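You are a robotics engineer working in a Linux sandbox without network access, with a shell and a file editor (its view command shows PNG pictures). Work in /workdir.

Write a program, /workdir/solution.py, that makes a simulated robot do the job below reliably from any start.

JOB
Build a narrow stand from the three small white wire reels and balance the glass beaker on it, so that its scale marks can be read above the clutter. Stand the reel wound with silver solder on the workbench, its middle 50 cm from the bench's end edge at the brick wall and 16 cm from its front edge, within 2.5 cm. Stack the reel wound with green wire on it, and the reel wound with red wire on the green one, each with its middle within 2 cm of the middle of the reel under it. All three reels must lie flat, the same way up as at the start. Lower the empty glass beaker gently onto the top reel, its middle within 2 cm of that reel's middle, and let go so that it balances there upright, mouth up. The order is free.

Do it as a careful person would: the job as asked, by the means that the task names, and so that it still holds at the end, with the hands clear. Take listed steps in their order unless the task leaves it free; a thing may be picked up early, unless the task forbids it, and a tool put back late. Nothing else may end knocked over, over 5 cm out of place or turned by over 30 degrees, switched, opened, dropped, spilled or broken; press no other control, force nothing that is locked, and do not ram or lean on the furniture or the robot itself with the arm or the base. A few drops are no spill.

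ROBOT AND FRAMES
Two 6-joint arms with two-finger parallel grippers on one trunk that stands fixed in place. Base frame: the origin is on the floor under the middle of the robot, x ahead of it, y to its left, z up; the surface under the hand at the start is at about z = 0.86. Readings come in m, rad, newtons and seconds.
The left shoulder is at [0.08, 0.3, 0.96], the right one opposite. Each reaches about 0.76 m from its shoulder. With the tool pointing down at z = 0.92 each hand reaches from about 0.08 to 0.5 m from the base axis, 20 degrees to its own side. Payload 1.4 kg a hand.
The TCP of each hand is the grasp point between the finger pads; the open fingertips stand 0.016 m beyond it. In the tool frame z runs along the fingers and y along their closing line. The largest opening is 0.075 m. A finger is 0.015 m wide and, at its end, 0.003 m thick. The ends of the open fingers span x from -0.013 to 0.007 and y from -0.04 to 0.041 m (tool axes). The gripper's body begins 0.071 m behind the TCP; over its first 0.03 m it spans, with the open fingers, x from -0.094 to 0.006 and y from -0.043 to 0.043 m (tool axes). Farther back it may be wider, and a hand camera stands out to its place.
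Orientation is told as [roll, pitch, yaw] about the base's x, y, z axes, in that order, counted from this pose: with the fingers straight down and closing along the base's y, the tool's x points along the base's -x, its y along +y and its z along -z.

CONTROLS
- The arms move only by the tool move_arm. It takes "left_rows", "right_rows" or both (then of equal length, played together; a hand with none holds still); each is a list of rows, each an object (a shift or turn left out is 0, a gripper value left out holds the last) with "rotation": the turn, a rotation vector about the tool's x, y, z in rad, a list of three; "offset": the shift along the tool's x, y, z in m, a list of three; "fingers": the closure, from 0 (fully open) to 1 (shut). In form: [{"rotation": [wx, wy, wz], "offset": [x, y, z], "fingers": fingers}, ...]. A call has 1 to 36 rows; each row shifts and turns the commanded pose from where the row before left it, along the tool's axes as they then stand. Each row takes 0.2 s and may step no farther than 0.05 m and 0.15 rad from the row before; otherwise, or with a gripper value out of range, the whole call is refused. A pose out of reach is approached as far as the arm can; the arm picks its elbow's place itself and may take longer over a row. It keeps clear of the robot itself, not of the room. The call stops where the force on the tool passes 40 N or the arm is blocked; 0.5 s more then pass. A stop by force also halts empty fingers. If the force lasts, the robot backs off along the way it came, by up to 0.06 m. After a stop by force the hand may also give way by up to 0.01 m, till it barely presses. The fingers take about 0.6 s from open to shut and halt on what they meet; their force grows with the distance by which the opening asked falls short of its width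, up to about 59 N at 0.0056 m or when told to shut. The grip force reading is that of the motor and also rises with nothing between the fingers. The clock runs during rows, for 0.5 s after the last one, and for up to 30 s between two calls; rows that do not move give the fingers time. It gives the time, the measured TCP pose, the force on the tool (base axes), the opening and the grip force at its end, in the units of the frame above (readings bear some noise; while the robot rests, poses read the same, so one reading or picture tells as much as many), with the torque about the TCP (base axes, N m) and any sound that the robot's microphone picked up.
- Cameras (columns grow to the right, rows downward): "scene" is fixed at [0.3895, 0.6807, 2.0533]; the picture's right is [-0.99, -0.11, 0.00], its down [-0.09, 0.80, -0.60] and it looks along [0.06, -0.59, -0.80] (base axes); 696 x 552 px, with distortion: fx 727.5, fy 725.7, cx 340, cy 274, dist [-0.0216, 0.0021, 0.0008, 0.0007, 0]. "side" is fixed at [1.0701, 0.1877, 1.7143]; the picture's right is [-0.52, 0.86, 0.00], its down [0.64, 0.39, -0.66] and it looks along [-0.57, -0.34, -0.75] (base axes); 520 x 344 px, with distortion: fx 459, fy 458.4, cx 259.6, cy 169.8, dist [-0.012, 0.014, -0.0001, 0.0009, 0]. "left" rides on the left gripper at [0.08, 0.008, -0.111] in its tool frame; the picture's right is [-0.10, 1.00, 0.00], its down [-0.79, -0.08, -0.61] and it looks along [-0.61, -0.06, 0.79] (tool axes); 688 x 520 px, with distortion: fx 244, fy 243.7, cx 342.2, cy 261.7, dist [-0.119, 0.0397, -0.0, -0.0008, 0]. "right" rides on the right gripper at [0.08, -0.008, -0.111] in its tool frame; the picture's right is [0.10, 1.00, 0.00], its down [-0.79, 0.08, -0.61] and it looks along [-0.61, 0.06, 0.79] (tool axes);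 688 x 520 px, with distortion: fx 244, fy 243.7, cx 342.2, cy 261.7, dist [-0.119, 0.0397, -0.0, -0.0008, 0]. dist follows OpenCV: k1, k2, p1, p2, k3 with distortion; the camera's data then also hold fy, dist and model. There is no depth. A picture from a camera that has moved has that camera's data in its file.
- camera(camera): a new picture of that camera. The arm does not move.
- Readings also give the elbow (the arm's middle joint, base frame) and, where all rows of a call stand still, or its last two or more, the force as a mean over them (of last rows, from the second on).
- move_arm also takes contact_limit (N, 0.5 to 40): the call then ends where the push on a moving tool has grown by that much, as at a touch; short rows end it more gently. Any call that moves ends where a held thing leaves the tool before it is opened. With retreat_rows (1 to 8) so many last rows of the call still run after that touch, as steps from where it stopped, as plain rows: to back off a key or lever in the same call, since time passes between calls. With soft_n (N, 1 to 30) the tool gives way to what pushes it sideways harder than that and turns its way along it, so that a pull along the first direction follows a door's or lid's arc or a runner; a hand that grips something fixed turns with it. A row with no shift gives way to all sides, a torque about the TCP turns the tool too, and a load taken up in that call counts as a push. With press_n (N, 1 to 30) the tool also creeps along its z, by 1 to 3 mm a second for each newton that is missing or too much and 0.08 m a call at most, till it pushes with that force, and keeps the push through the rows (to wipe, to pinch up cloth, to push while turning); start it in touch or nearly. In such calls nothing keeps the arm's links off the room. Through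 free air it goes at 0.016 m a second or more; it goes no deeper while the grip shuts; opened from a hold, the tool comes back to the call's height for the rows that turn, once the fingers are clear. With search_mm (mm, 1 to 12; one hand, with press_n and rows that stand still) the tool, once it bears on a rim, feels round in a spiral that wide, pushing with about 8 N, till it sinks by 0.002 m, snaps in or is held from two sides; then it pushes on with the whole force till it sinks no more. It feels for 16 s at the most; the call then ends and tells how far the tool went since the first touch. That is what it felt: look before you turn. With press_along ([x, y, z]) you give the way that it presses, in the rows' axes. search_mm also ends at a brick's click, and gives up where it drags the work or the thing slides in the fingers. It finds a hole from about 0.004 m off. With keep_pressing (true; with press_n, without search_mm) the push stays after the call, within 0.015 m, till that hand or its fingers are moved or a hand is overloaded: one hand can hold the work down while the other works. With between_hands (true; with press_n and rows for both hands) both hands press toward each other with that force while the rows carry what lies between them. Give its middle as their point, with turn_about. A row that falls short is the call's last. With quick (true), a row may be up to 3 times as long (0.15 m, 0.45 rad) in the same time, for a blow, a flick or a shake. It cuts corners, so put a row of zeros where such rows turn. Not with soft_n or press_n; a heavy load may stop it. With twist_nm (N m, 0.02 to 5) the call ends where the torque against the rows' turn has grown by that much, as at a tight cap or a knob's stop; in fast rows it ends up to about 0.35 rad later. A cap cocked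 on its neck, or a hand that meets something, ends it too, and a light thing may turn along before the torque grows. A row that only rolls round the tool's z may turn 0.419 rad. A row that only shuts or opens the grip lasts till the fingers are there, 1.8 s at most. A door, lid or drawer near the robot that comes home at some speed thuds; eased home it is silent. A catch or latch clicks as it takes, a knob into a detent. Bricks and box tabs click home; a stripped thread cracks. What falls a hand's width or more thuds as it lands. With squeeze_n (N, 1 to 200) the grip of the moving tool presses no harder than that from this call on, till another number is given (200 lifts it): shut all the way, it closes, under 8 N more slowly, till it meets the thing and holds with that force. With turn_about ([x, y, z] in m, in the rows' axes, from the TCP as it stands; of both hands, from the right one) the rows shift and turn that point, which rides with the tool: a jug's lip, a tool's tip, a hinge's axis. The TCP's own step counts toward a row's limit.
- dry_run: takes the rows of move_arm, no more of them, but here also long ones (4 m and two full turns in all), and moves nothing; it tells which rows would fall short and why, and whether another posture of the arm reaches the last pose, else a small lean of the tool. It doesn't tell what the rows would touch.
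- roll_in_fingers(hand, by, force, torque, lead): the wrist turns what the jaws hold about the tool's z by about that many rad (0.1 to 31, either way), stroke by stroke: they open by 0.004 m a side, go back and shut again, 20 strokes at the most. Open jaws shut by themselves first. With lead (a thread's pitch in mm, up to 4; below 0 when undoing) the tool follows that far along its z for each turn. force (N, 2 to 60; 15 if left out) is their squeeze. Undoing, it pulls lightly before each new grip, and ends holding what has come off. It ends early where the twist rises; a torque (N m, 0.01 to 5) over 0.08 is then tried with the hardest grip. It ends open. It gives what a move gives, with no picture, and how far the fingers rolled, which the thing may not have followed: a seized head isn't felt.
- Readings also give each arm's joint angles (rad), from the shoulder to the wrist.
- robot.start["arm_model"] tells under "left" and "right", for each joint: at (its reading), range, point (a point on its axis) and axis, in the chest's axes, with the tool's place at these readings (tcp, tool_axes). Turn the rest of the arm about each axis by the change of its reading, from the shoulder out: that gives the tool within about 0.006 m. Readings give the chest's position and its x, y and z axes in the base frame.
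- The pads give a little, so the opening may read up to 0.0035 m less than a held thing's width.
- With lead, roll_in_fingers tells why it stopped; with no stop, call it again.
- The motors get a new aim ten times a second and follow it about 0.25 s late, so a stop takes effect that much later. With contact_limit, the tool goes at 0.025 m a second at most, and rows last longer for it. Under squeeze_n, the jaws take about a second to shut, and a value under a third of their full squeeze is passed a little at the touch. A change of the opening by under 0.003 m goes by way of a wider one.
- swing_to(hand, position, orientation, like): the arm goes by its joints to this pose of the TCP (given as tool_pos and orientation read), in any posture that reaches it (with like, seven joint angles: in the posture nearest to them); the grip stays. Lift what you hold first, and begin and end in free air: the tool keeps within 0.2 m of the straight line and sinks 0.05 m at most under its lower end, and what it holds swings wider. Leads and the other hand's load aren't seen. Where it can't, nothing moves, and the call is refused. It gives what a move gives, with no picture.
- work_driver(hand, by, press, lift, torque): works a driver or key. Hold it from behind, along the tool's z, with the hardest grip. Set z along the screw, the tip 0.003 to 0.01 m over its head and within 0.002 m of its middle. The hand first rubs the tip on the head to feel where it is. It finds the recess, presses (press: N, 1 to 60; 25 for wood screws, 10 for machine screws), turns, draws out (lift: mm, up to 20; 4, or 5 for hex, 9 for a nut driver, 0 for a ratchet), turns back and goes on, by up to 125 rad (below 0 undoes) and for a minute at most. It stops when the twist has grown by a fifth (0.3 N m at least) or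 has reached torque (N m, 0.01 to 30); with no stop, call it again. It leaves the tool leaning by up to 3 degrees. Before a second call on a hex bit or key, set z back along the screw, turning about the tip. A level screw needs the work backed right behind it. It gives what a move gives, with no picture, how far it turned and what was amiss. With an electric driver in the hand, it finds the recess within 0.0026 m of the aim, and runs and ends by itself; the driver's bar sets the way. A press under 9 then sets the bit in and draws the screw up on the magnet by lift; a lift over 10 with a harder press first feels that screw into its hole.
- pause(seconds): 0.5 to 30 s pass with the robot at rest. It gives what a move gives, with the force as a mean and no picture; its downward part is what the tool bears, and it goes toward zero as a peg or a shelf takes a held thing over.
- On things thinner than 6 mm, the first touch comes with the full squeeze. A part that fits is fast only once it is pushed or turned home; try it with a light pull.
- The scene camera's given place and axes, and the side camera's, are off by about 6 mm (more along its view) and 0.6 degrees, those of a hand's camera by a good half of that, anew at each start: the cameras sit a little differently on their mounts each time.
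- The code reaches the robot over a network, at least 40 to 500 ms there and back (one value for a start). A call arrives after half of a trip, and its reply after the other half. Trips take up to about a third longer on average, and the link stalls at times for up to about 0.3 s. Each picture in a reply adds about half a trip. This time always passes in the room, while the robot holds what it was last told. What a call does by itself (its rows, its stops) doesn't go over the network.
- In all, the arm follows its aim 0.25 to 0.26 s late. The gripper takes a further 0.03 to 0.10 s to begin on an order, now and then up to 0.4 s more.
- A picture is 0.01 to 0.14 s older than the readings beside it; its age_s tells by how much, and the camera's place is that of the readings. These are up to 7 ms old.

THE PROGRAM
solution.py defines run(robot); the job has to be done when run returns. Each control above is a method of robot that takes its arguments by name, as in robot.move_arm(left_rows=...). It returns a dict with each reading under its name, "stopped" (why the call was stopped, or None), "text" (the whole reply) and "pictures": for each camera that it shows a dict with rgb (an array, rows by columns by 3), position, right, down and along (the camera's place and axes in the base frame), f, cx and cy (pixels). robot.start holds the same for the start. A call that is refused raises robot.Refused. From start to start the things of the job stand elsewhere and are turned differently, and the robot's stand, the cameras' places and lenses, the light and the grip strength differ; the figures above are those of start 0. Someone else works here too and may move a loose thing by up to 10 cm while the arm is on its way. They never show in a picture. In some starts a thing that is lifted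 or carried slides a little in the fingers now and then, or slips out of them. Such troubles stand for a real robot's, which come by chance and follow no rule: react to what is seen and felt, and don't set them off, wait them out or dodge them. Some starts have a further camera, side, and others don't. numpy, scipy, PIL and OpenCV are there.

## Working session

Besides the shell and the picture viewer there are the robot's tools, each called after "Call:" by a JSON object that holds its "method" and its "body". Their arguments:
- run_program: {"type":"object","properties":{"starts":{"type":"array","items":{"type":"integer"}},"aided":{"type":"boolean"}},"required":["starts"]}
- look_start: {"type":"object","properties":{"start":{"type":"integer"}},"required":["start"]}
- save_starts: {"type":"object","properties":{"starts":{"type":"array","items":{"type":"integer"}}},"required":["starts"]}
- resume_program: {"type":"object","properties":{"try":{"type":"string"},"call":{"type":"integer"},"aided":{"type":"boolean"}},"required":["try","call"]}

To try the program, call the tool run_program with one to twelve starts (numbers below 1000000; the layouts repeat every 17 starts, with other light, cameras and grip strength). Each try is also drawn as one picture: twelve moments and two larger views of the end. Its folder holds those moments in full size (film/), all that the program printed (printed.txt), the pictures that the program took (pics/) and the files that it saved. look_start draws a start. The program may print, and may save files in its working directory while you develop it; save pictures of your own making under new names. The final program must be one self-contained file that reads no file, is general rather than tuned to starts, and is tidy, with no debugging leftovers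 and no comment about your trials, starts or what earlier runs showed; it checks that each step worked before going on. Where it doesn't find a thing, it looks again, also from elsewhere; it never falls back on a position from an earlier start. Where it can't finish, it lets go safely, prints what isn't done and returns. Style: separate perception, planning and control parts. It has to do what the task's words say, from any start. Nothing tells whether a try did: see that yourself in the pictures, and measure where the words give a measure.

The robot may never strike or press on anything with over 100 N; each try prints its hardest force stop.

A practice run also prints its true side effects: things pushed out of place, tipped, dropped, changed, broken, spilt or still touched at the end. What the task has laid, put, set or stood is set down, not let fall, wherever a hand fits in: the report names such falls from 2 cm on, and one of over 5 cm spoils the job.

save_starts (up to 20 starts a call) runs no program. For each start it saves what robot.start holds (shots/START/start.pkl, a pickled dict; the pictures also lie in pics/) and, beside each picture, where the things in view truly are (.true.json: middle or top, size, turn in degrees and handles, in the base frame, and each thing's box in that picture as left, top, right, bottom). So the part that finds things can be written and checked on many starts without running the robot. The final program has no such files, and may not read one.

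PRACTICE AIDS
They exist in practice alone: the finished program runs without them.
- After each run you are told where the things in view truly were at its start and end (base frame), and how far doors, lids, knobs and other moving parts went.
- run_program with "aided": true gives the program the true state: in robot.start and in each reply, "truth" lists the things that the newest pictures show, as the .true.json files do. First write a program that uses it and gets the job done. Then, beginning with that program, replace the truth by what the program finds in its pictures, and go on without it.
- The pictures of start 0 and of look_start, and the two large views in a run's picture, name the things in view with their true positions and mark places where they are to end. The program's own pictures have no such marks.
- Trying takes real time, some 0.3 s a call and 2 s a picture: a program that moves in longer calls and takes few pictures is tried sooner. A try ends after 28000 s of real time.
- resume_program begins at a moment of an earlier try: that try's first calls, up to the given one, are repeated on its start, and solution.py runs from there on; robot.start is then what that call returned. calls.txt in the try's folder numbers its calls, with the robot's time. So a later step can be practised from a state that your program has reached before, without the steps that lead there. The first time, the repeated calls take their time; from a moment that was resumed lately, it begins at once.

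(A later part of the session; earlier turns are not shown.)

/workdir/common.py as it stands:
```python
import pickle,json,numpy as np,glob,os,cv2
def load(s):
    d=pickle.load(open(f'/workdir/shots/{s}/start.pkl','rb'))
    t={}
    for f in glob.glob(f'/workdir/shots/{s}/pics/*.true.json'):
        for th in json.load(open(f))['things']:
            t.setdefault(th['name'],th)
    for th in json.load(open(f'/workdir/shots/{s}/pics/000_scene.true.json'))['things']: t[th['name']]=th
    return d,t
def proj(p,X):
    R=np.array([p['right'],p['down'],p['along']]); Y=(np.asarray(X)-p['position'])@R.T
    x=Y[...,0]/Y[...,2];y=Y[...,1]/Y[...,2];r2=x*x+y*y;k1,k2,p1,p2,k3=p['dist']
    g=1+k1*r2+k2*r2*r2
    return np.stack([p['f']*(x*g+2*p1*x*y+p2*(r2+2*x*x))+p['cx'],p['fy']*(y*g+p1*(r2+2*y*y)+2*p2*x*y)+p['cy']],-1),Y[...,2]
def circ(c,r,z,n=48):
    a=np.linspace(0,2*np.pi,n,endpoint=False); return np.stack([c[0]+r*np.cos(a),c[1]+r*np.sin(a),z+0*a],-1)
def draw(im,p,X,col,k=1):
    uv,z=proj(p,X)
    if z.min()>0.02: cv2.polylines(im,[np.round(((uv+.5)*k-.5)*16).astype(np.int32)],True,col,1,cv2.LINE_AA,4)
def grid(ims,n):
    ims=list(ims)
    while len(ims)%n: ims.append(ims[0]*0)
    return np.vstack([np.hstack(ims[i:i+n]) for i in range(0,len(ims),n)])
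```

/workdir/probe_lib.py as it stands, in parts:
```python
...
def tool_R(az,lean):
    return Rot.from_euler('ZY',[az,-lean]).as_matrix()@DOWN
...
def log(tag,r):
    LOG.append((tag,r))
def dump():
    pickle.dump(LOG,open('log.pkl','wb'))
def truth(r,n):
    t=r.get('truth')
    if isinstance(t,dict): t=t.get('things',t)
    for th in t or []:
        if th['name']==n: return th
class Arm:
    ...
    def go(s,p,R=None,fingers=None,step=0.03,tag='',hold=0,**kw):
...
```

View /workdir/pics/a.png

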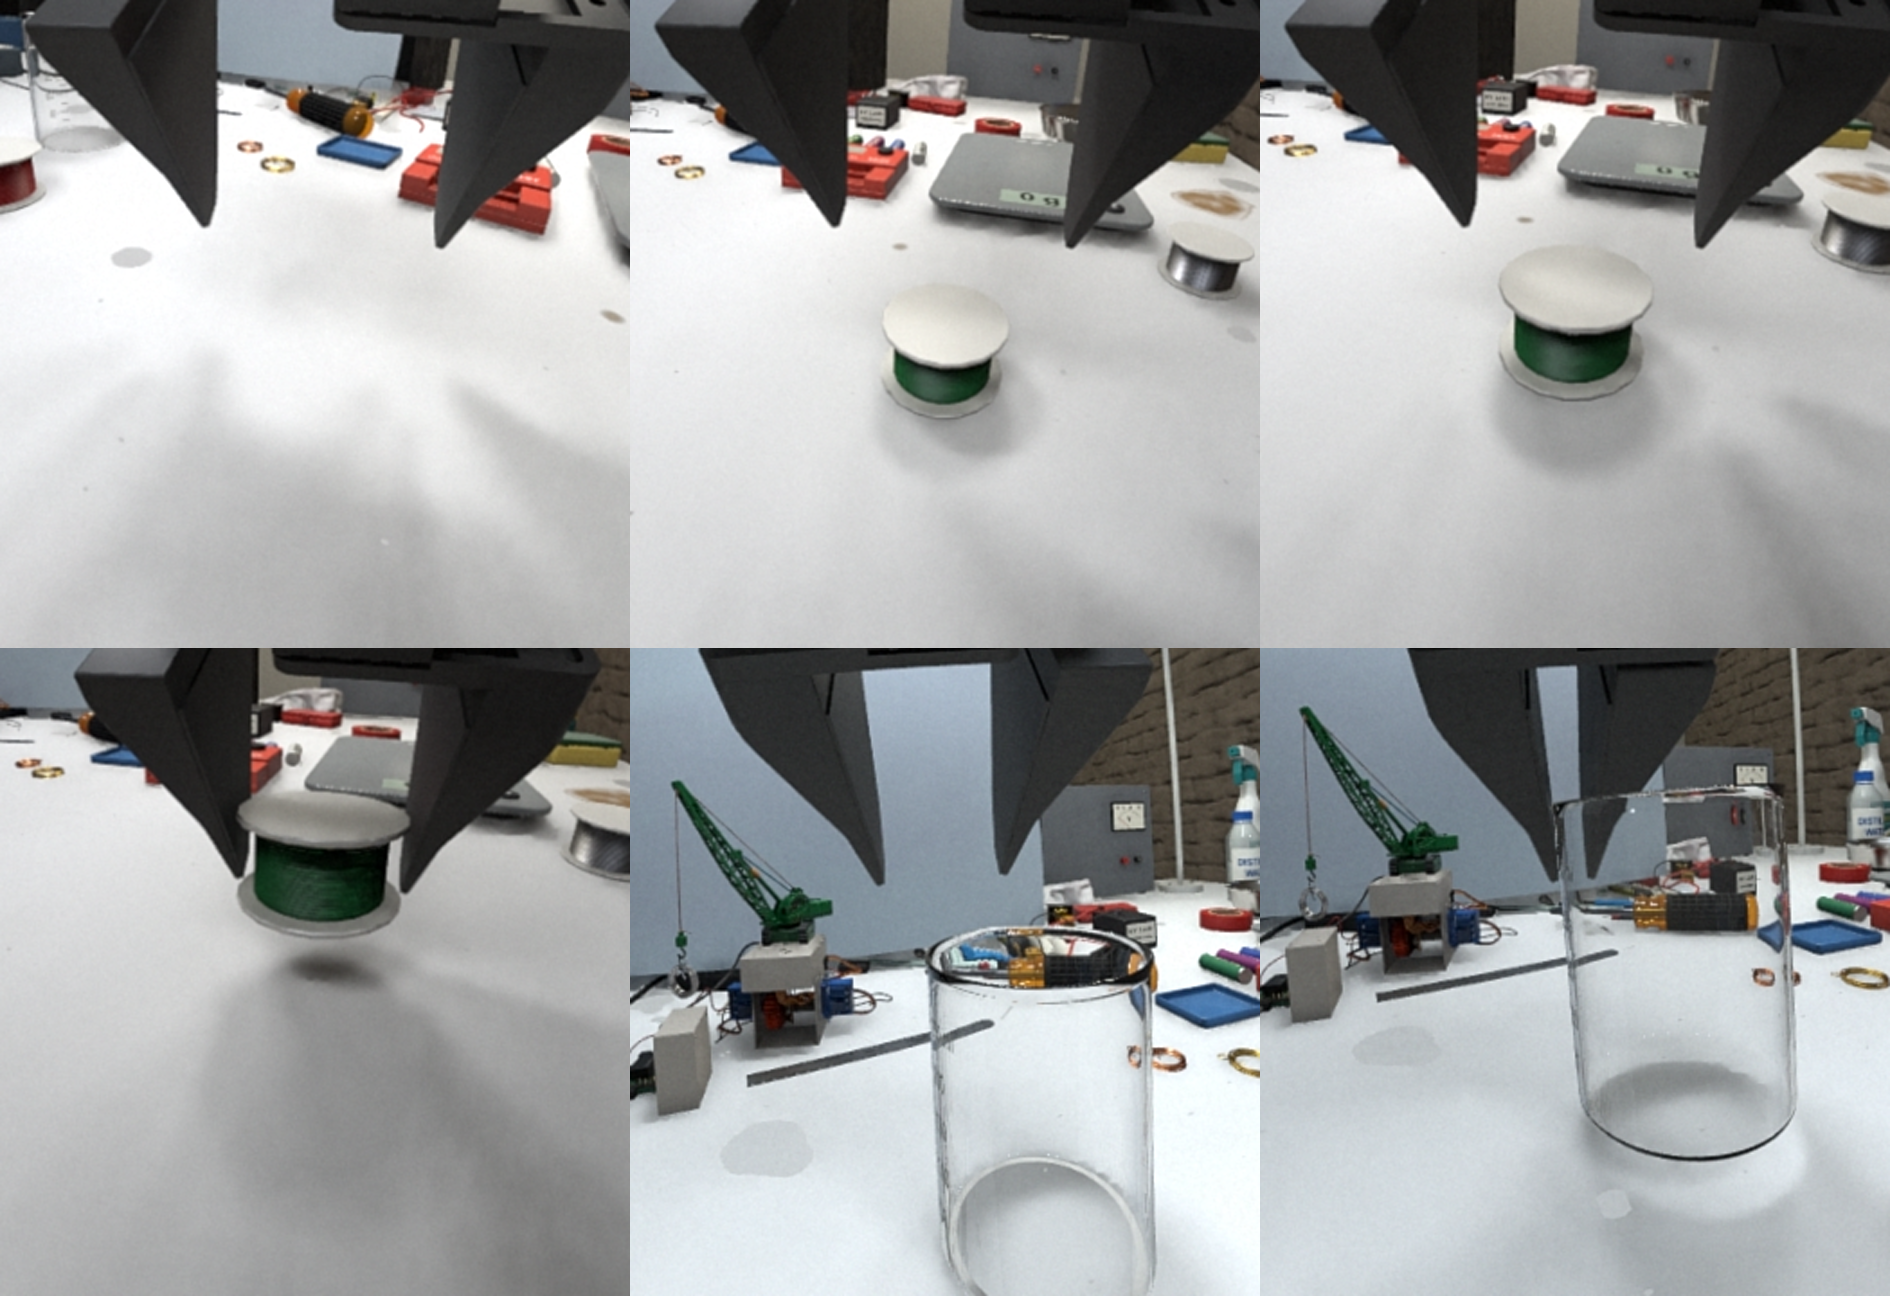

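```bash
cd /workdir; cat probe_lib.py > solution.py; cat >> solution.py <<'E'
def run(robot):
    import io,contextlib
    with contextlib.redirect_stdout(open('out.txt','w')): body(robot)
def body(robot):
    s=robot.start; log('start',s)
    A=Arm(robot,'right'); L=Arm(robot,'left')
    known={t['name']:np.array(t['centre']) for t in s['truth'] if 'centre' in t}
    def see(cam,n):
        r=robot.camera(camera=cam); log('cam:'+n,r); t=truth(r,n)
        if t: known[n]=np.array(t['centre'])
        return known[n]*[1,1,0]+[0,0,.86]
    for a,sg in((A,-1),(L,1)):
        a.go([a.p[0],a.p[1],max(1.0,a.p[2]+.02)],tag='up')
        a.go([a.p[0],a.p[1],1.05],tool_R(a.az(a.p),.5),tag='up')
        a.go([0.30,sg*0.28,1.05],tool_R(0,.6),tag='park')
    see('scene','lab beaker');see('side','lab beaker');see('left','lab beaker');see('right','lab beaker')
    for a,n in [(A,'solder reel'),(A,'green wire reel'),(L,'red wire reel')]:
        c=see('scene',n)
        for lean,h in [(52,.15),(45,.11),(42,.085),(40,.06)][:4 if a is A else 3]:
            a.go(c+[0,0,h],tool_R(a.az(c),np.radians(lean)),tag='hover'); c=see(a.h,n)
        if n[0]=='g':
            for d in [1,1,1,-1,-1,-1,-1,-1,1,1,1]:
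                a.go(a.p+[0,.004*d,0],tag='lat'); see(a.h,n)
        a.go(c+[-.02,0,.17],tool_R(a.az(c),np.radians(52)))
        if n[0]=='g': a.go([0.30,-0.28,1.05],tool_R(0,.6),tag='park')
    n='lab beaker'; b=see('scene',n)
    for back,h in [(.065,.2),(.065,.15),(.065,.11),(.065,.08),(.05,.08)]:
        az=L.az(b); f=np.array([np.cos(az),np.sin(az),0])
        L.go(b-f*back+[0,0,h],tool_R(az,np.radians(55))); b=see('left',n)
    dump()
E
python3 -c "
from common import *
for s in (7,24,6,13): d,t=load(s); print(s,d['right_orientation'],d['right_joint angles'])"
```

```text
7 [-0.005, -0.009, -0.007] [-0.869, 0.047, 0.0, 1.749, 1.335, 1.567, -0.862]
24 [-0.339, -0.141, -0.013] [-0.902, 0.077, 0.0, 1.696, 1.019, 1.677, -0.885]
6 [0.009, -0.009, 0.002] [0.204, 0.459, 0.0, 1.635, 1.037, 1.564, 0.202]
13 [-0.004, -0.003, 0.009] [0.003, 0.14, 0.0, 2.065, 0.932, 1.574, -0.003]
```

Call:
{"method": "run_program", "body": {"starts": [2,3,7,9,13], "aided": true}}

```text
start 2: the program ran to its end; ended at 72 s after 72 calls; force stops 0; side effects: none; picture: runs/005_start2/film.png
truly, at the start (base frame, m): solder reel middle [0.63, -0.232, 0.874], turned 174.0 degrees; workbench right end top [0.63, -0.27, 0.86], turned -90.0 degrees; green wire reel middle [0.539, -0.206, 0.874], turned 30.0 degrees; red wire reel middle [0.557, 0.089, 0.874], turned -121.0 degrees; lab beaker middle [0.658, 0.159, 0.907], turned -116.0 degrees; vice jaw middle [0.395, -0.47, 0.93], slid to 0.0 (shut 0.0, open 0.08); vice screw bar middle [0.32, -0.47, 0.906], turned to 0.0 degrees (shut 0.0, open 200.0); parts scale tare button middle [0.729, -0.365, 0.879], slid to -0.0 (shut 0.0, open 0.002); control cable middle [0.767, 0.373, 0.863]; hook down button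 middle [0.742, 0.47, 0.903], slid to -0.0 (shut 0.0, open 0.003); hook up button middle [0.742, 0.5, 0.903], slid to -0.0 (shut 0.0, open 0.003); connector box middle [0.802, 0.291, 0.88], turned -85.0 degrees; cell tester middle [0.765, -0.145, 0.871], turned -90.0 degrees; test button middle [0.785, -0.172, 0.884], slid to -0.0 (shut 0.0, open 0.003); parts scale middle [0.815, -0.31, 0.869], turned -90.0 degrees; speed dial middle [0.777, 0.475, 0.907], turned to -0.0 degrees (shut -60.0, open 60.0)
truly, at the end (base frame, m): solder reel middle [0.63, -0.232, 0.874], turned 174.0 degrees; workbench right end top [0.63, -0.27, 0.86], turned -90.0 degrees; green wire reel middle [0.539, -0.206, 0.874], turned 30.0 degrees; red wire reel middle [0.557, 0.089, 0.874], turned -121.0 degrees; lab beaker middle [0.658, 0.159, 0.907], turned -116.0 degrees; copper wire coil middle [0.753, 0.032, 0.862], turned 90.0 degrees; steel rule middle [0.823, 0.183, 0.86], turned -77.0 degrees; brass wire coil middle [0.73, -0.006, 0.862], turned 130.0 degrees; connector box middle [0.802, 0.291, 0.88], turned -85.0 degrees; vice screw bar middle [0.32, -0.47, 0.906], turned to 0.0 degrees (shut 0.0, open 200.0); crane hook middle [0.823, 0.295, 0.937], turned to -0.0 degrees (shut -100.0, open 100.0); solder coil middle [0.823, 0.295, 0.917], turned -118.0 degrees; vice jaw middle [0.395, -0.47, 0.93], slid to 0.0 (shut 0.0, open 0.08); winch drum middle [0.86, 0.234, 0.88], turned to 0.0 degrees (shut -587.0, open 928.0); control cable middle [0.767, 0.373, 0.863]; driver board middle [0.822, 0.319, 0.87], turned -90.0 degrees
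truly, parts that move: vice jaw slides from 0 (shut) to 80 (open) mm: 0 at the start, 0 to 0 on the way, 0 at the end; vice screw bar turns from 0 (shut) to 200 (open) degrees: 0 at the start, 0 to 0 on the way, 0 at the end; parts scale tare button slides from 0 (shut) to 2 (open) mm: -0 at the start, -0 to -0 on the way, -0 at the end; hook down button slides from 0 (shut) to 3 (open) mm: -0 at the start, -0 to -0 on the way, -0 at the end; hook up button slides from 0 (shut) to 3 (open) mm: -0 at the start, -0 to -0 on the way, -0 at the end; test button slides from 0 (shut) to 3 (open) mm: -0 at the start, -0 to -0 on the way, -0 at the end; speed dial turns from -60 (shut) to 60 (open) degrees: -0 at the start, -0 to -0 on the way, -0 at the end; swing right button slides from 0 (shut) to 3 (open) mm: -0 at the start, -0 to -0 on the way, -0 at the end

start 3: the program ran to its end; ended at 57 s after 72 calls; force stops 0; side effects: none; picture: runs/005_start3/film.png
truly, at the start (base frame, m): solder reel middle [0.594, -0.329, 0.874], turned 50.0 degrees; workbench right end top [0.58, -0.32, 0.86], turned -90.0 degrees; green wire reel middle [0.504, -0.323, 0.874], turned 135.0 degrees; red wire reel middle [0.526, 0.039, 0.874], turned -177.0 degrees; lab beaker middle [0.692, 0.07, 0.907], turned 163.0 degrees; vice jaw middle [0.345, -0.52, 0.93], slid to 0.0 (shut 0.0, open 0.08); vice screw bar middle [0.27, -0.52, 0.906], turned to 0.0 degrees (shut 0.0, open 200.0); parts scale tare button middle [0.679, -0.415, 0.879], slid to -0.0 (shut 0.0, open 0.002); hook down button middle [0.692, 0.42, 0.903], slid to -0.0 (shut 0.0, open 0.003); control cable middle [0.717, 0.323, 0.863]; hook up button middle [0.692, 0.45, 0.903], slid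 to -0.0 (shut 0.0, open 0.003); cell tester middle [0.715, -0.195, 0.871], turned -90.0 degrees; test button middle [0.735, -0.222, 0.884], slid to -0.0 (shut 0.0, open 0.003); speed dial middle [0.727, 0.425, 0.907], turned to -0.0 degrees (shut -60.0, open 60.0); swing right button middle [0.692, 0.494, 0.903], slid to -0.0 (shut 0.0, open 0.003); crane controller middle [0.708, 0.472, 0.88], turned -90.0 degrees
truly, at the end (base frame, m): solder reel middle [0.631, -0.249, 0.874], turned 49.0 degrees; workbench right end top [0.58, -0.32, 0.86], turned -90.0 degrees; green wire reel middle [0.504, -0.323, 0.874], turned 135.0 degrees; red wire reel middle [0.526, 0.039, 0.874], turned -177.0 degrees; lab beaker middle [0.692, 0.07, 0.907], turned 163.0 degrees; copper wire coil middle [0.703, -0.018, 0.862], turned 90.0 degrees; steel rule middle [0.773, 0.133, 0.86], turned -77.0 degrees; brass wire coil middle [0.68, -0.056, 0.862], turned 130.0 degrees; connector box middle [0.752, 0.241, 0.88], turned -85.0 degrees; winch drum middle [0.81, 0.184, 0.88], turned to 0.0 degrees (shut -587.0, open 928.0); model crane middle [0.814, 0.18, 0.898], turned -90.0 degrees; crane hook middle [0.773, 0.245, 0.937], turned to -0.0 degrees (shut -100.0, open 100.0); hoist line middle [0.773, 0.245, 0.963], slid to 0.0 (shut -0.044, open 0.069); solder coil middle [0.773, 0.245, 0.917], turned -118.0 degrees; crane boom middle [0.82, 0.196, 0.952], turned to -0.0 degrees (shut 0.0, open 360.0); hoist line middle [0.773, 0.245, 0.977], slid to 0.0 (shut -0.03, open 0.046)
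truly, parts that move: vice jaw slides from 0 (shut) to 80 (open) mm: 0 at the start, 0 to 0 on the way, 0 at the end; vice screw bar turns from 0 (shut) to 200 (open) degrees: 0 at the start, 0 to 0 on the way, 0 at the end; parts scale tare button slides from 0 (shut) to 2 (open) mm: -0 at the start, -0 to -0 on the way, -0 at the end; hook down button slides from 0 (shut) to 3 (open) mm: -0 at the start, -0 to -0 on the way, -0 at the end; hook up button slides from 0 (shut) to 3 (open) mm: -0 at the start, -0 to -0 on the way, -0 at the end; test button slides from 0 (shut) to 3 (open) mm: -0 at the start, -0 to -0 on the way, -0 at the end; speed dial turns from -60 (shut) to 60 (open) degrees: -0 at the start, -0 to -0 on the way, -0 at the end; swing right button slides from 0 (shut) to 3 (open) mm: -0 at the start, -0 to -0 on the way, -0 at the end

start 7: the program ran to its end; ended at 55 s after 72 calls; force stops 0; side effects: none; picture: runs/005_start7/film.png
truly, at the start (base frame, m): solder reel middle [0.558, -0.314, 0.874], turned 177.0 degrees; workbench right end top [0.53, -0.32, 0.86], turned -90.0 degrees; green wire reel middle [0.446, -0.304, 0.874], turned 42.0 degrees; red wire reel middle [0.436, 0.065, 0.874], turned 111.0 degrees; lab beaker middle [0.548, -0.001, 0.907], turned -35.0 degrees; vice screw bar middle [0.22, -0.52, 0.906], turned to 0.0 degrees (shut 0.0, open 200.0); vice jaw middle [0.295, -0.52, 0.93], slid to 0.0 (shut 0.0, open 0.08); control cable middle [0.667, 0.323, 0.863]; hook down button middle [0.642, 0.42, 0.903], slid to -0.0 (shut 0.0, open 0.003); hook up button middle [0.642, 0.45, 0.903], slid to -0.0 (shut 0.0, open 0.003); speed dial middle [0.677, 0.425, 0.907], turned to -0.0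 degrees (shut -60.0, open 60.0); connector box middle [0.702, 0.241, 0.88], turned -85.0 degrees; crane controller middle [0.658, 0.472, 0.88], turned -90.0 degrees; swing right button middle [0.642, 0.494, 0.903], slid to -0.0 (shut 0.0, open 0.003); driver board middle [0.722, 0.269, 0.87], turned -90.0 degrees; solder coil middle [0.723, 0.245, 0.917], turned -118.0 degrees
truly, at the end (base frame, m): solder reel middle [0.558, -0.314, 0.874], turned 177.0 degrees; workbench right end top [0.53, -0.32, 0.86], turned -90.0 degrees; green wire reel middle [0.446, -0.304, 0.874], turned 42.0 degrees; red wire reel middle [0.436, 0.065, 0.874], turned 111.0 degrees; lab beaker middle [0.548, -0.001, 0.907], turned -35.0 degrees; brass wire coil middle [0.63, -0.056, 0.862], turned 130.0 degrees; copper wire coil middle [0.653, -0.018, 0.862], turned 90.0 degrees; blue load tray middle [0.696, -0.096, 0.864], turned -90.0 degrees; steel rule middle [0.723, 0.133, 0.86], turned -77.0 degrees; vice jaw middle [0.295, -0.52, 0.93], slid to 0.0 (shut 0.0, open 0.08); big flat screwdriver middle [0.78, 0.002, 0.875], turned 63.0 degrees; cell tester middle [0.665, -0.195, 0.871], turned -90.0 degrees; vice screw bar middle [0.22, -0.52, 0.906], turned to 0.0 degrees (shut 0.0, open 200.0); connector box middle [0.702, 0.241, 0.88], turned -85.0 degrees; winch drum middle [0.76, 0.184, 0.88], turned to 0.0 degrees (shut -587.0, open 928.0); crane hook middle [0.723, 0.245, 0.937], turned to -0.0 degrees (shut -100.0, open 100.0)
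truly, parts that move: vice screw bar turns from 0 (shut) to 200 (open) degrees: 0 at the start, 0 to 0 on the way, 0 at the end; vice jaw slides from 0 (shut) to 80 (open) mm: 0 at the start, 0 to 0 on the way, 0 at the end; hook down button slides from 0 (shut) to 3 (open) mm: -0 at the start, -0 to -0 on the way, -0 at the end; hook up button slides from 0 (shut) to 3 (open) mm: -0 at the start, -0 to -0 on the way, -0 at the end; speed dial turns from -60 (shut) to 60 (open) degrees: -0 at the start, -0 to -0 on the way, -0 at the end; swing right button slides from 0 (shut) to 3 (open) mm: -0 at the start, -0 to -0 on the way, -0 at the end; swing left button slides from 0 (shut) to 3 (open) mm: -0 at the start, -0 to -0 on the way, -0 at the end; parts scale tare button slides from 0 (shut) to 2 (open) mm: -0 at the start, -0 to -0 on the way, -0 at the end

start 9: the program ran to its end; ended at 53 s after 72 calls; force stops 0; side effects: none; picture: runs/005_start9/film.png
truly, at the start (base frame, m): solder reel middle [0.581, -0.308, 0.874], turned 9.0 degrees; workbench right end top [0.58, -0.32, 0.86], turned -90.0 degrees; green wire reel middle [0.471, -0.314, 0.874], turned 149.0 degrees; red wire reel middle [0.492, 0.018, 0.874], turned -99.0 degrees; lab beaker middle [0.597, 0.074, 0.907], turned -142.0 degrees; vice jaw middle [0.345, -0.52, 0.93], slid to 0.0 (shut 0.0, open 0.08); vice screw bar middle [0.27, -0.52, 0.906], turned to 0.0 degrees (shut 0.0, open 200.0); parts scale tare button middle [0.679, -0.415, 0.879], slid to -0.0 (shut 0.0, open 0.002); hook down button middle [0.692, 0.42, 0.903], slid to -0.0 (shut 0.0, open 0.003); control cable middle [0.717, 0.323, 0.863]; hook up button middle [0.692, 0.45, 0.903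], slid to -0.0 (shut 0.0, open 0.003); cell tester middle [0.715, -0.195, 0.871], turned -90.0 degrees; test button middle [0.735, -0.222, 0.884], slid to -0.0 (shut 0.0, open 0.003); swing right button middle [0.692, 0.494, 0.903], slid to -0.0 (shut 0.0, open 0.003); speed dial middle [0.727, 0.425, 0.907], turned to -0.0 degrees (shut -60.0, open 60.0); crane controller middle [0.708, 0.472, 0.88], turned -90.0 degrees
truly, at the end (base frame, m): solder reel middle [0.581, -0.308, 0.874], turned 9.0 degrees; workbench right end top [0.58, -0.32, 0.86], turned -90.0 degrees; green wire reel middle [0.471, -0.314, 0.874], turned 149.0 degrees; red wire reel middle [0.492, 0.018, 0.874], turned -99.0 degrees; lab beaker middle [0.597, 0.074, 0.907], turned -142.0 degrees; brass wire coil middle [0.68, -0.056, 0.862], turned 130.0 degrees; steel rule middle [0.773, 0.133, 0.86], turned -77.0 degrees; connector box middle [0.752, 0.241, 0.88], turned -85.0 degrees; vice jaw middle [0.345, -0.52, 0.93], slid to 0.0 (shut 0.0, open 0.08); crane hook middle [0.773, 0.245, 0.937], turned to -0.0 degrees (shut -100.0, open 100.0); vice screw bar middle [0.27, -0.52, 0.906], turned to 0.0 degrees (shut 0.0, open 200.0); solder coil middle [0.773, 0.245, 0.917], turned -118.0 degrees; blue load tray middle [0.746, -0.096, 0.864], turned -90.0 degrees; winch drum middle [0.81, 0.184, 0.88], turned to 0.0 degrees (shut -587.0, open 928.0); model crane middle [0.814, 0.18, 0.898], turned -90.0 degrees; crane boom middle [0.82, 0.196, 0.952], turned to -0.0 degrees (shut 0.0, open 360.0)
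truly, parts that move: vice jaw slides from 0 (shut) to 80 (open) mm: 0 at the start, 0 to 0 on the way, 0 at the end; vice screw bar turns from 0 (shut) to 200 (open) degrees: 0 at the start, 0 to 0 on the way, 0 at the end; parts scale tare button slides from 0 (shut) to 2 (open) mm: -0 at the start, -0 to -0 on the way, -0 at the end; hook down button slides from 0 (shut) to 3 (open) mm: -0 at the start, -0 to -0 on the way, -0 at the end; hook up button slides from 0 (shut) to 3 (open) mm: -0 at the start, -0 to -0 on the way, -0 at the end; test button slides from 0 (shut) to 3 (open) mm: -0 at the start, -0 to -0 on the way, -0 at the end; swing right button slides from 0 (shut) to 3 (open) mm: -0 at the start, -0 to -0 on the way, -0 at the end; speed dial turns from -60 (shut) to 60 (open) degrees: -0 at the start, -0 to -0 on the way, -0 at the end

start 13: the program ran to its end; ended at 63 s after 72 calls; force stops 0; side effects: none; picture: runs/005_start13/film.png
truly, at the start (base frame, m): solder reel middle [0.546, -0.272, 0.874], turned -135.0 degrees; workbench right end top [0.53, -0.27, 0.86], turned -90.0 degrees; green wire reel middle [0.423, -0.263, 0.874], turned -51.0 degrees; red wire reel middle [0.453, 0.067, 0.874], turned -95.0 degrees; lab beaker middle [0.499, 0.16, 0.907], turned -155.0 degrees; vice jaw middle [0.295, -0.47, 0.93], slid to 0.0 (shut 0.0, open 0.08); vice screw bar middle [0.22, -0.47, 0.906], turned to 0.0 degrees (shut 0.0, open 200.0); control cable middle [0.667, 0.373, 0.863]; hook down button middle [0.642, 0.47, 0.903], slid to -0.0 (shut 0.0, open 0.003); connector box middle [0.702, 0.291, 0.88], turned -85.0 degrees; hook up button middle [0.642, 0.5, 0.903], slid to -0.0 (shut 0.0, open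 0.003); solder coil middle [0.723, 0.295, 0.917], turned -118.0 degrees; parts scale tare button middle [0.629, -0.365, 0.879], slid to -0.0 (shut 0.0, open 0.002); crane hook middle [0.723, 0.295, 0.937], turned to -0.0 degrees (shut -100.0, open 100.0); speed dial middle [0.677, 0.475, 0.907], turned to -0.0 degrees (shut -60.0, open 60.0); hoist line middle [0.723, 0.295, 0.963], slid to 0.0 (shut -0.044, open 0.069)
truly, at the end (base frame, m): solder reel middle [0.546, -0.272, 0.874], turned -135.0 degrees; workbench right end top [0.53, -0.27, 0.86], turned -90.0 degrees; green wire reel middle [0.423, -0.263, 0.874], turned -51.0 degrees; red wire reel middle [0.453, 0.067, 0.874], turned -95.0 degrees; lab beaker middle [0.499, 0.16, 0.907], turned -155.0 degrees; vice jaw middle [0.295, -0.47, 0.93], slid to 0.0 (shut 0.0, open 0.08); vice screw bar middle [0.22, -0.47, 0.906], turned to 0.0 degrees (shut 0.0, open 200.0); copper wire coil middle [0.653, 0.032, 0.862], turned 90.0 degrees; brass wire coil middle [0.63, -0.006, 0.862], turned 130.0 degrees; connector box middle [0.702, 0.291, 0.88], turned -85.0 degrees; steel rule middle [0.723, 0.183, 0.86], turned -77.0 degrees; control cable middle [0.667, 0.373, 0.863]; solder coil middle [0.723, 0.295, 0.917], turned -118.0 degrees; crane hook middle [0.723, 0.295, 0.937], turned to -0.0 degrees (shut -100.0, open 100.0); driver board middle [0.722, 0.319, 0.87], turned -90.0 degrees; winch drum middle [0.76, 0.234, 0.88], turned to 0.0 degrees (shut -587.0, open 928.0)
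truly, parts that move: vice jaw slides from 0 (shut) to 80 (open) mm: 0 at the start, 0 to 0 on the way, 0 at the end; vice screw bar turns from 0 (shut) to 200 (open) degrees: 0 at the start, 0 to 0 on the way, 0 at the end; hook down button slides from 0 (shut) to 3 (open) mm: -0 at the start, -0 to -0 on the way, -0 at the end; hook up button slides from 0 (shut) to 3 (open) mm: -0 at the start, -0 to -0 on the way, -0 at the end; parts scale tare button slides from 0 (shut) to 2 (open) mm: -0 at the start, -0 to -0 on the way, -0 at the end; crane hook turns from -100 (shut) to 100 (open) degrees: -0 at the start, -0 to -0 on the way, -0 at the end; speed dial turns from -60 (shut) to 60 (open) degrees: -0 at the start, -0 to -0 on the way, -0 at the end; hoist line slides from -44 (shut) to 69 (open) mm: 0 at the start, 0 to 0 on the way, 0 at the end
```

```bash
mkdir -p /workdir/src; cd /workdir; cat > build.sh <<'E'
#!/bin/bash
cd /workdir; cat src/[0-9]*.py > sol.py; [ "$1" = run ] && cat sol.py dev_tail.py > solution.py; [ "$1" = final ] && cp sol.py solution.py; true
E
chmod +x build.sh
cat > src/00_head.py <<'E'
"""Stack three wire reels at a marked-off spot of the bench and stand the beaker on them.

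Perception  finds the bench's edges and fits outlines of the reels and the beaker to pictures.
Planning    chooses hand, tool lean and a low, clear way over the bench for each carry.
Control     steers the soft arms by their readings and by what the hand cameras see.
Job         strings the carries together and checks each of them.
"""
from dataclasses import dataclass
from functools import cached_property

import cv2
import numpy as np
from scipy import ndimage, sparse
from scipy.optimize import least_squares
from scipy.sparse.csgraph import dijkstra
from scipy.spatial.transform import Rotation

BENCH_Z = 0.86
FROM_END_EDGE = 0.50
FROM_FRONT_EDGE = 0.16

UP = np.array([0.0, 0.0, 1.0])
TOOL_DOWN = np.diag([-1.0, 1.0, -1.0])


@dataclass(frozen=True)
class Thing:
    name: str
    radius: float
    height: float

    @property
    def is_reel(self):
        return self.name.endswith("reel")


SOLDER = Thing("solder reel", 0.026, 0.028)
GREEN = Thing("green reel", 0.026, 0.028)
RED = Thing("red reel", 0.026, 0.028)
BEAKER = Thing("beaker", 0.035, 0.095)
STACK = (SOLDER, GREEN, RED, BEAKER)
WINDING_RADIUS = 0.0205
FLANGE = 0.002


class Failure(Exception):
    """A step did not work."""


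def unit(v):
    return v / np.linalg.norm(v, axis=-1, keepdims=True)


def flat(v):
    """The level part of a vector."""
    return np.array([v[0], v[1], 0.0])


def on_bench(xy, height=0.0):
    xy = np.asarray(xy, float)[..., :2]
    return np.concatenate([xy, np.full(xy.shape[:-1] + (1,), BENCH_Z + height)], axis=-1)


def apart(a, b):
    """Level distance of two points."""
    return float(np.hypot(a[0] - b[0], a[1] - b[1]))


def turn(vector):
    return Rotation.from_rotvec(vector).as_matrix()


def mesh(*axes):
    return np.stack(np.meshgrid(*axes, indexing="ij"), axis=-1)


E
cat > src/10_view.py <<'E'
# --------------------------------------------------------------------------------------------
# Perception
# --------------------------------------------------------------------------------------------

def sample(image, pixels, outside=0.0):
    """Interpolated image values at an array of (column, row) places."""
    places = pixels.reshape(-1, 2).astype(np.float32)
    padded = np.zeros((-(-len(places) // 1024) * 1024, 2), np.float32)
    padded[:len(places)] = places
    values = cv2.remap(image, padded.reshape(-1, 1024, 2), None, cv2.INTER_LINEAR,
                       borderValue=(outside,) * 4)
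    values = values.reshape((len(padded),) + image.shape[2:])[:len(places)]
    return values.reshape(pixels.shape[:-1] + image.shape[2:])


def ramp(values, low, high):
    return np.clip((values - low) / (high - low), 0, 1).astype(np.float32)


def disc(size):
    return cv2.getStructuringElement(cv2.MORPH_ELLIPSE, (size, size))


class View:
    """A picture, its camera and the cues that are read from it."""

    def __init__(self, picture):
        self.rgb = np.asarray(picture["rgb"], np.float32)
        self.origin = np.array(picture["position"], float)
        axes = np.array([picture["right"], picture["down"], picture["along"]], float).T
        self.axes = Rotation.from_matrix(axes).as_matrix()
        self.focal = np.array([picture["f"], picture.get("fy", picture["f"])])
        self.centre = np.array([picture["cx"], picture["cy"]])
        self.distortion = np.array(picture.get("dist", np.zeros(5)), float)

    def project(self, points):
        return self.pixels((points - self.origin) @ self.axes)

    def pixels(self, local):
        """Pixels of points in the camera's axes; what lies behind it lands far outside."""
        depth = np.maximum(local[..., 2], 1e-3)
        x, y = np.clip(local[..., 0] / depth, -4, 4), np.clip(local[..., 1] / depth, -4, 4)
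        k1, k2, p1, p2, k3 = self.distortion
        r2 = x * x + y * y
        gain = 1 + r2 * (k1 + r2 * (k2 + r2 * k3)) + 2 * (p1 * y + p2 * x)
        return np.stack([x * gain + p2 * r2, y * gain + p1 * r2], -1) * self.focal + self.centre

    def shows(self, pixels, margin=1):
        size = np.array(self.rgb.shape[1::-1])
        return np.all((pixels >= margin) & (pixels <= size - 1 - margin), axis=-1)

    @cached_property
    def colour(self):
        """The picture scaled so that the white bench top is about (1, 1, 1)."""
        pixels = self.project(on_bench(mesh(np.arange(0.4, 0.8, 0.005),
                                            np.arange(-0.5, 0.4, 0.005))))
        seen = sample(self.rgb, pixels)[self.shows(pixels)]
        if len(seen) < 100:
            seen = self.rgb.reshape(-1, 3)
        low, high = np.percentile(seen.min(axis=1), [55, 90])
        white = seen[(seen.min(axis=1) >= low) & (seen.min(axis=1) <= high)].mean(axis=0)
        return self.rgb / np.maximum(white, 1)

    @cached_property
    def grey(self):
        return cv2.GaussianBlur(cv2.cvtColor(self.colour, cv2.COLOR_RGB2GRAY), (0, 0), 0.6)

    @cached_property
    def darkness(self):
        """How much darker than its white surroundings each pixel is."""
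        around = cv2.morphologyEx(self.grey, cv2.MORPH_CLOSE, np.ones((61, 61), np.uint8))
        return 1 - self.grey / np.maximum(around, 0.05)

    @cached_property
    def lines(self):
        """Thin dark lines, as glass shows them."""
        around = cv2.morphologyEx(self.grey, cv2.MORPH_CLOSE, disc(7))
        return ramp(1 - self.grey / np.maximum(around, 0.2), 0.03, 0.25) * ramp(around, 0.25, 0.4)

    @cached_property
    def tint(self):
        """By how much red, green and blue each stand out over the other two."""
        colour = cv2.GaussianBlur(self.colour, (0, 0), 0.7)
        others = np.maximum(np.roll(colour, 1, axis=2), np.roll(colour, 2, axis=2))
        return (colour - others) / (colour.max(axis=2, keepdims=True) + 0.08)

    @cached_property
    def whiteness(self):
        colour = cv2.GaussianBlur(self.colour, (0, 0), 0.7)
        saturation = 1 - colour.min(axis=2) / np.maximum(colour.max(axis=2), 0.05)
        return ramp(self.grey, 0.3, 0.55) * ramp(saturation, 0.35, 0.18)


E
cat > src/11_bench.py <<'E'
PLAN_STEP = 0.002
PLAN_X = np.arange(0.1, 1.1, PLAN_STEP)
PLAN_Y = np.arange(-1.0, 0.7, PLAN_STEP)


@dataclass
class Bench:
    """The bench top's front corner at the wall and the ways of its edges from there."""
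    corner: np.ndarray
    inward: np.ndarray
    along: np.ndarray

    @property
    def goal(self):
        return on_bench(self.corner + FROM_FRONT_EDGE * self.inward + FROM_END_EDGE * self.along)

    def margin(self, xy):
        """How far inside the two edges points lie."""
        return np.minimum((xy - self.corner) @ self.inward, (xy - self.corner) @ self.along)


def plan_of(view, image):
    """An image of the view, redrawn from above in the bench top's plane; NaN where unseen."""
    return sample(image, view.project(on_bench(mesh(PLAN_X, PLAN_Y))), outside=np.nan)


def border_points(grey, white, axis):
    """Places where, going up an axis of the plan, dark ground gives way to a wide white top."""
    def mean_over(image, first, last):
        return np.mean([np.roll(image, -k, axis) for k in range(first, last + 1)], axis=0)

    slope = np.nan_to_num(np.gradient(grey, axis=axis))
    steepest = slope >= ndimage.maximum_filter1d(slope, 9, axis=axis)
    step = mean_over(grey, -5, -2) < 0.72 * mean_over(grey, 2, 5)
    cells = np.argwhere(steepest & step & (mean_over(white, 2, 16) > 0.85))
    before, at, after = (np.roll(slope, k, axis)[tuple(cells.T)] for k in (1, 0, -1))
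    cells = cells.astype(float)
    cells[:, axis] += 0.5 * (after - before) / np.maximum(2 * at - before - after, 1e-6)
    return cells * PLAN_STEP + [PLAN_X[0], PLAN_Y[0]]


def outer_edge(points, top, angles):
    """The points on the straight edge that has the most support and the least top beyond it."""
    bins = np.arange(-1.5, 1.5, PLAN_STEP)
    best_score, best = 0.0, None
    for angle in angles:
        normal = np.array([np.cos(angle), np.sin(angle)])
        support = np.convolve(np.histogram(points @ normal, bins)[0], [0.7, 1, 0.7], "same")
        covered = np.cumsum(np.histogram(top @ normal, bins)[0])
        beyond = (np.roll(covered, 3) - np.roll(covered, 103)) / 100
        score = np.where(support >= 25, support - 1.5 * beyond, 0)
        if score.max() > best_score:
            offset = bins[score.argmax()] + PLAN_STEP / 2
            best_score, best = score.max(), points[np.abs(points @ normal - offset) < 0.003]
    return best


def line_way(points, like):
    way = np.linalg.svd(points - points.mean(axis=0), full_matrices=False)[2][0]
    return way * np.sign(way @ like)


def find_edges(view):
    """Points on the bench's front edge and on its end edge; None for an edge that isn't seen."""
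    grey = plan_of(view, view.grey)
    white = np.nan_to_num(plan_of(view, view.whiteness)) * (grey > 0.58)
    top = mesh(PLAN_X, PLAN_Y)[white > 0.5]
    front = outer_edge(border_points(grey, white, 0), top[::4], np.radians(np.arange(-20, 20, 0.25)))
    if front is None:
        return None, None
    along = line_way(front, [0, 1])
    inward = np.array([along[1], -along[0]])
    edge = front.mean(axis=0) @ inward
    points = border_points(grey, white, 1)
    angles = np.arctan2(along[1], along[0]) + np.radians(np.arange(-2, 2.1, 0.25))
    end = outer_edge(points[points @ inward > edge], top[top @ inward > edge], angles)
    return front, end


def bench_from(front, end):
    along = line_way(front, [0, 1])
    inward = np.array([along[1], -along[0]])
    edge = front.mean(axis=0) @ inward
    weights = 1 / (0.1 + np.abs(end @ inward - edge - FROM_FRONT_EDGE)) ** 2
    return Bench(edge * inward + np.average(end @ along, weights=weights) * along, inward, along)


E
./build.sh; cat > t_bench.py <<'E'
from common import *
import sol,time,sys
E={'scene':[],'side':[]}
for s in sorted(int(x) for x in os.listdir('shots')):
    d,t=load(s); g=np.array(t['workbench right end']['top'])+[-.03,.17,0]
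    for c in ('scene','side'):
        if c not in d['pictures']: print(s,'no side'); continue
        t0=time.time(); f,e=sol.find_edges(sol.View(d['pictures'][c]))
        if f is None or e is None: print(s,c,'MISSING',f is None); continue
        err=(sol.bench_from(f,e).goal-g)[:2]*1000; E[c].append(err)
        if np.abs(err).max()>28 or len(e)<60: print(s,c,err.round(),len(f),len(e))
for c in E: print(c,len(E[c]),np.mean(E[c],0).round(1),np.std(E[c],0).round(1))
print(time.time()-t0)
E
python3 t_bench.py
```

```text
10 scene [-15. -41.] 448 219
16 scene [ 9. 34.] 238 200
19 scene [-15. -34.] 357 180
25 scene [ -6. -38.] 246 239
scene 37 [-4.3 -1.4] [ 9.8 17.5]
side 37 [-0.6 -3.1] [5.2 6.6]
0.3053712844848633
```

Call:
{"method": "save_starts", "body": {"starts": [1000,1001,1002,1003,1004,1005,1006,1007,1008,1009,1010,1011,1012,1013,1014,1015,1016,1017,1018,1019]}}

```text
shots/1000: start.pkl, pics/000_scene.true.json, pics/000_right.true.json, pics/000_left.true.json, pics/000_side.true.json
shots/1001: start.pkl, pics/000_scene.true.json, pics/000_right.true.json, pics/000_left.true.json, pics/000_side.true.json
shots/1002: start.pkl, pics/000_scene.true.json, pics/000_right.true.json, pics/000_left.true.json, pics/000_side.true.json
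shots/1003: start.pkl, pics/000_scene.true.json, pics/000_right.true.json, pics/000_left.true.json, pics/000_side.true.json
shots/1004: start.pkl, pics/000_scene.true.json, pics/000_right.true.json, pics/000_left.true.json, pics/000_side.true.json
shots/1005: start.pkl, pics/000_scene.true.json, pics/000_right.true.json, pics/000_left.true.json, pics/000_side.true.json
shots/1006: start.pkl, pics/000_scene.true.json, pics/000_right.true.json, pics/000_left.true.json, pics/000_side.true.json
shots/1007: start.pkl, pics/000_scene.true.json, pics/000_right.true.json, pics/000_left.true.json, pics/000_side.true.json
shots/1008: start.pkl, pics/000_scene.true.json, pics/000_right.true.json, pics/000_left.true.json, pics/000_side.true.json
shots/1009: start.pkl, pics/000_scene.true.json, pics/000_right.true.json, pics/000_left.true.json, pics/000_side.true.json
shots/1010: start.pkl, pics/000_scene.true.json, pics/000_right.true.json, pics/000_left.true.json, pics/000_side.true.json
shots/1011: start.pkl, pics/000_scene.true.json, pics/000_right.true.json, pics/000_left.true.json, pics/000_side.true.json
shots/1012: start.pkl, pics/000_scene.true.json, pics/000_right.true.json, pics/000_left.true.json, pics/000_side.true.json
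shots/1013: start.pkl, pics/000_scene.true.json, pics/000_right.true.json, pics/000_left.true.json, pics/000_side.true.json
shots/1014: start.pkl, pics/000_scene.true.json, pics/000_right.true.json, pics/000_left.true.json, pics/000_side.true.json
shots/1015: start.pkl, pics/000_scene.true.json, pics/000_right.true.json, pics/000_left.true.json, pics/000_side.true.json
shots/1016: start.pkl, pics/000_scene.true.json, pics/000_right.true.json, pics/000_left.true.json, pics/000_side.true.json
shots/1017: start.pkl, pics/000_scene.true.json, pics/000_right.true.json, pics/000_left.true.json, pics/000_side.true.json
shots/1018: start.pkl, pics/000_scene.true.json, pics/000_right.true.json, pics/000_left.true.json, pics/000_side.true.json
shots/1019: start.pkl, pics/000_scene.true.json, pics/000_right.true.json, pics/000_left.true.json, pics/000_side.true.json
```

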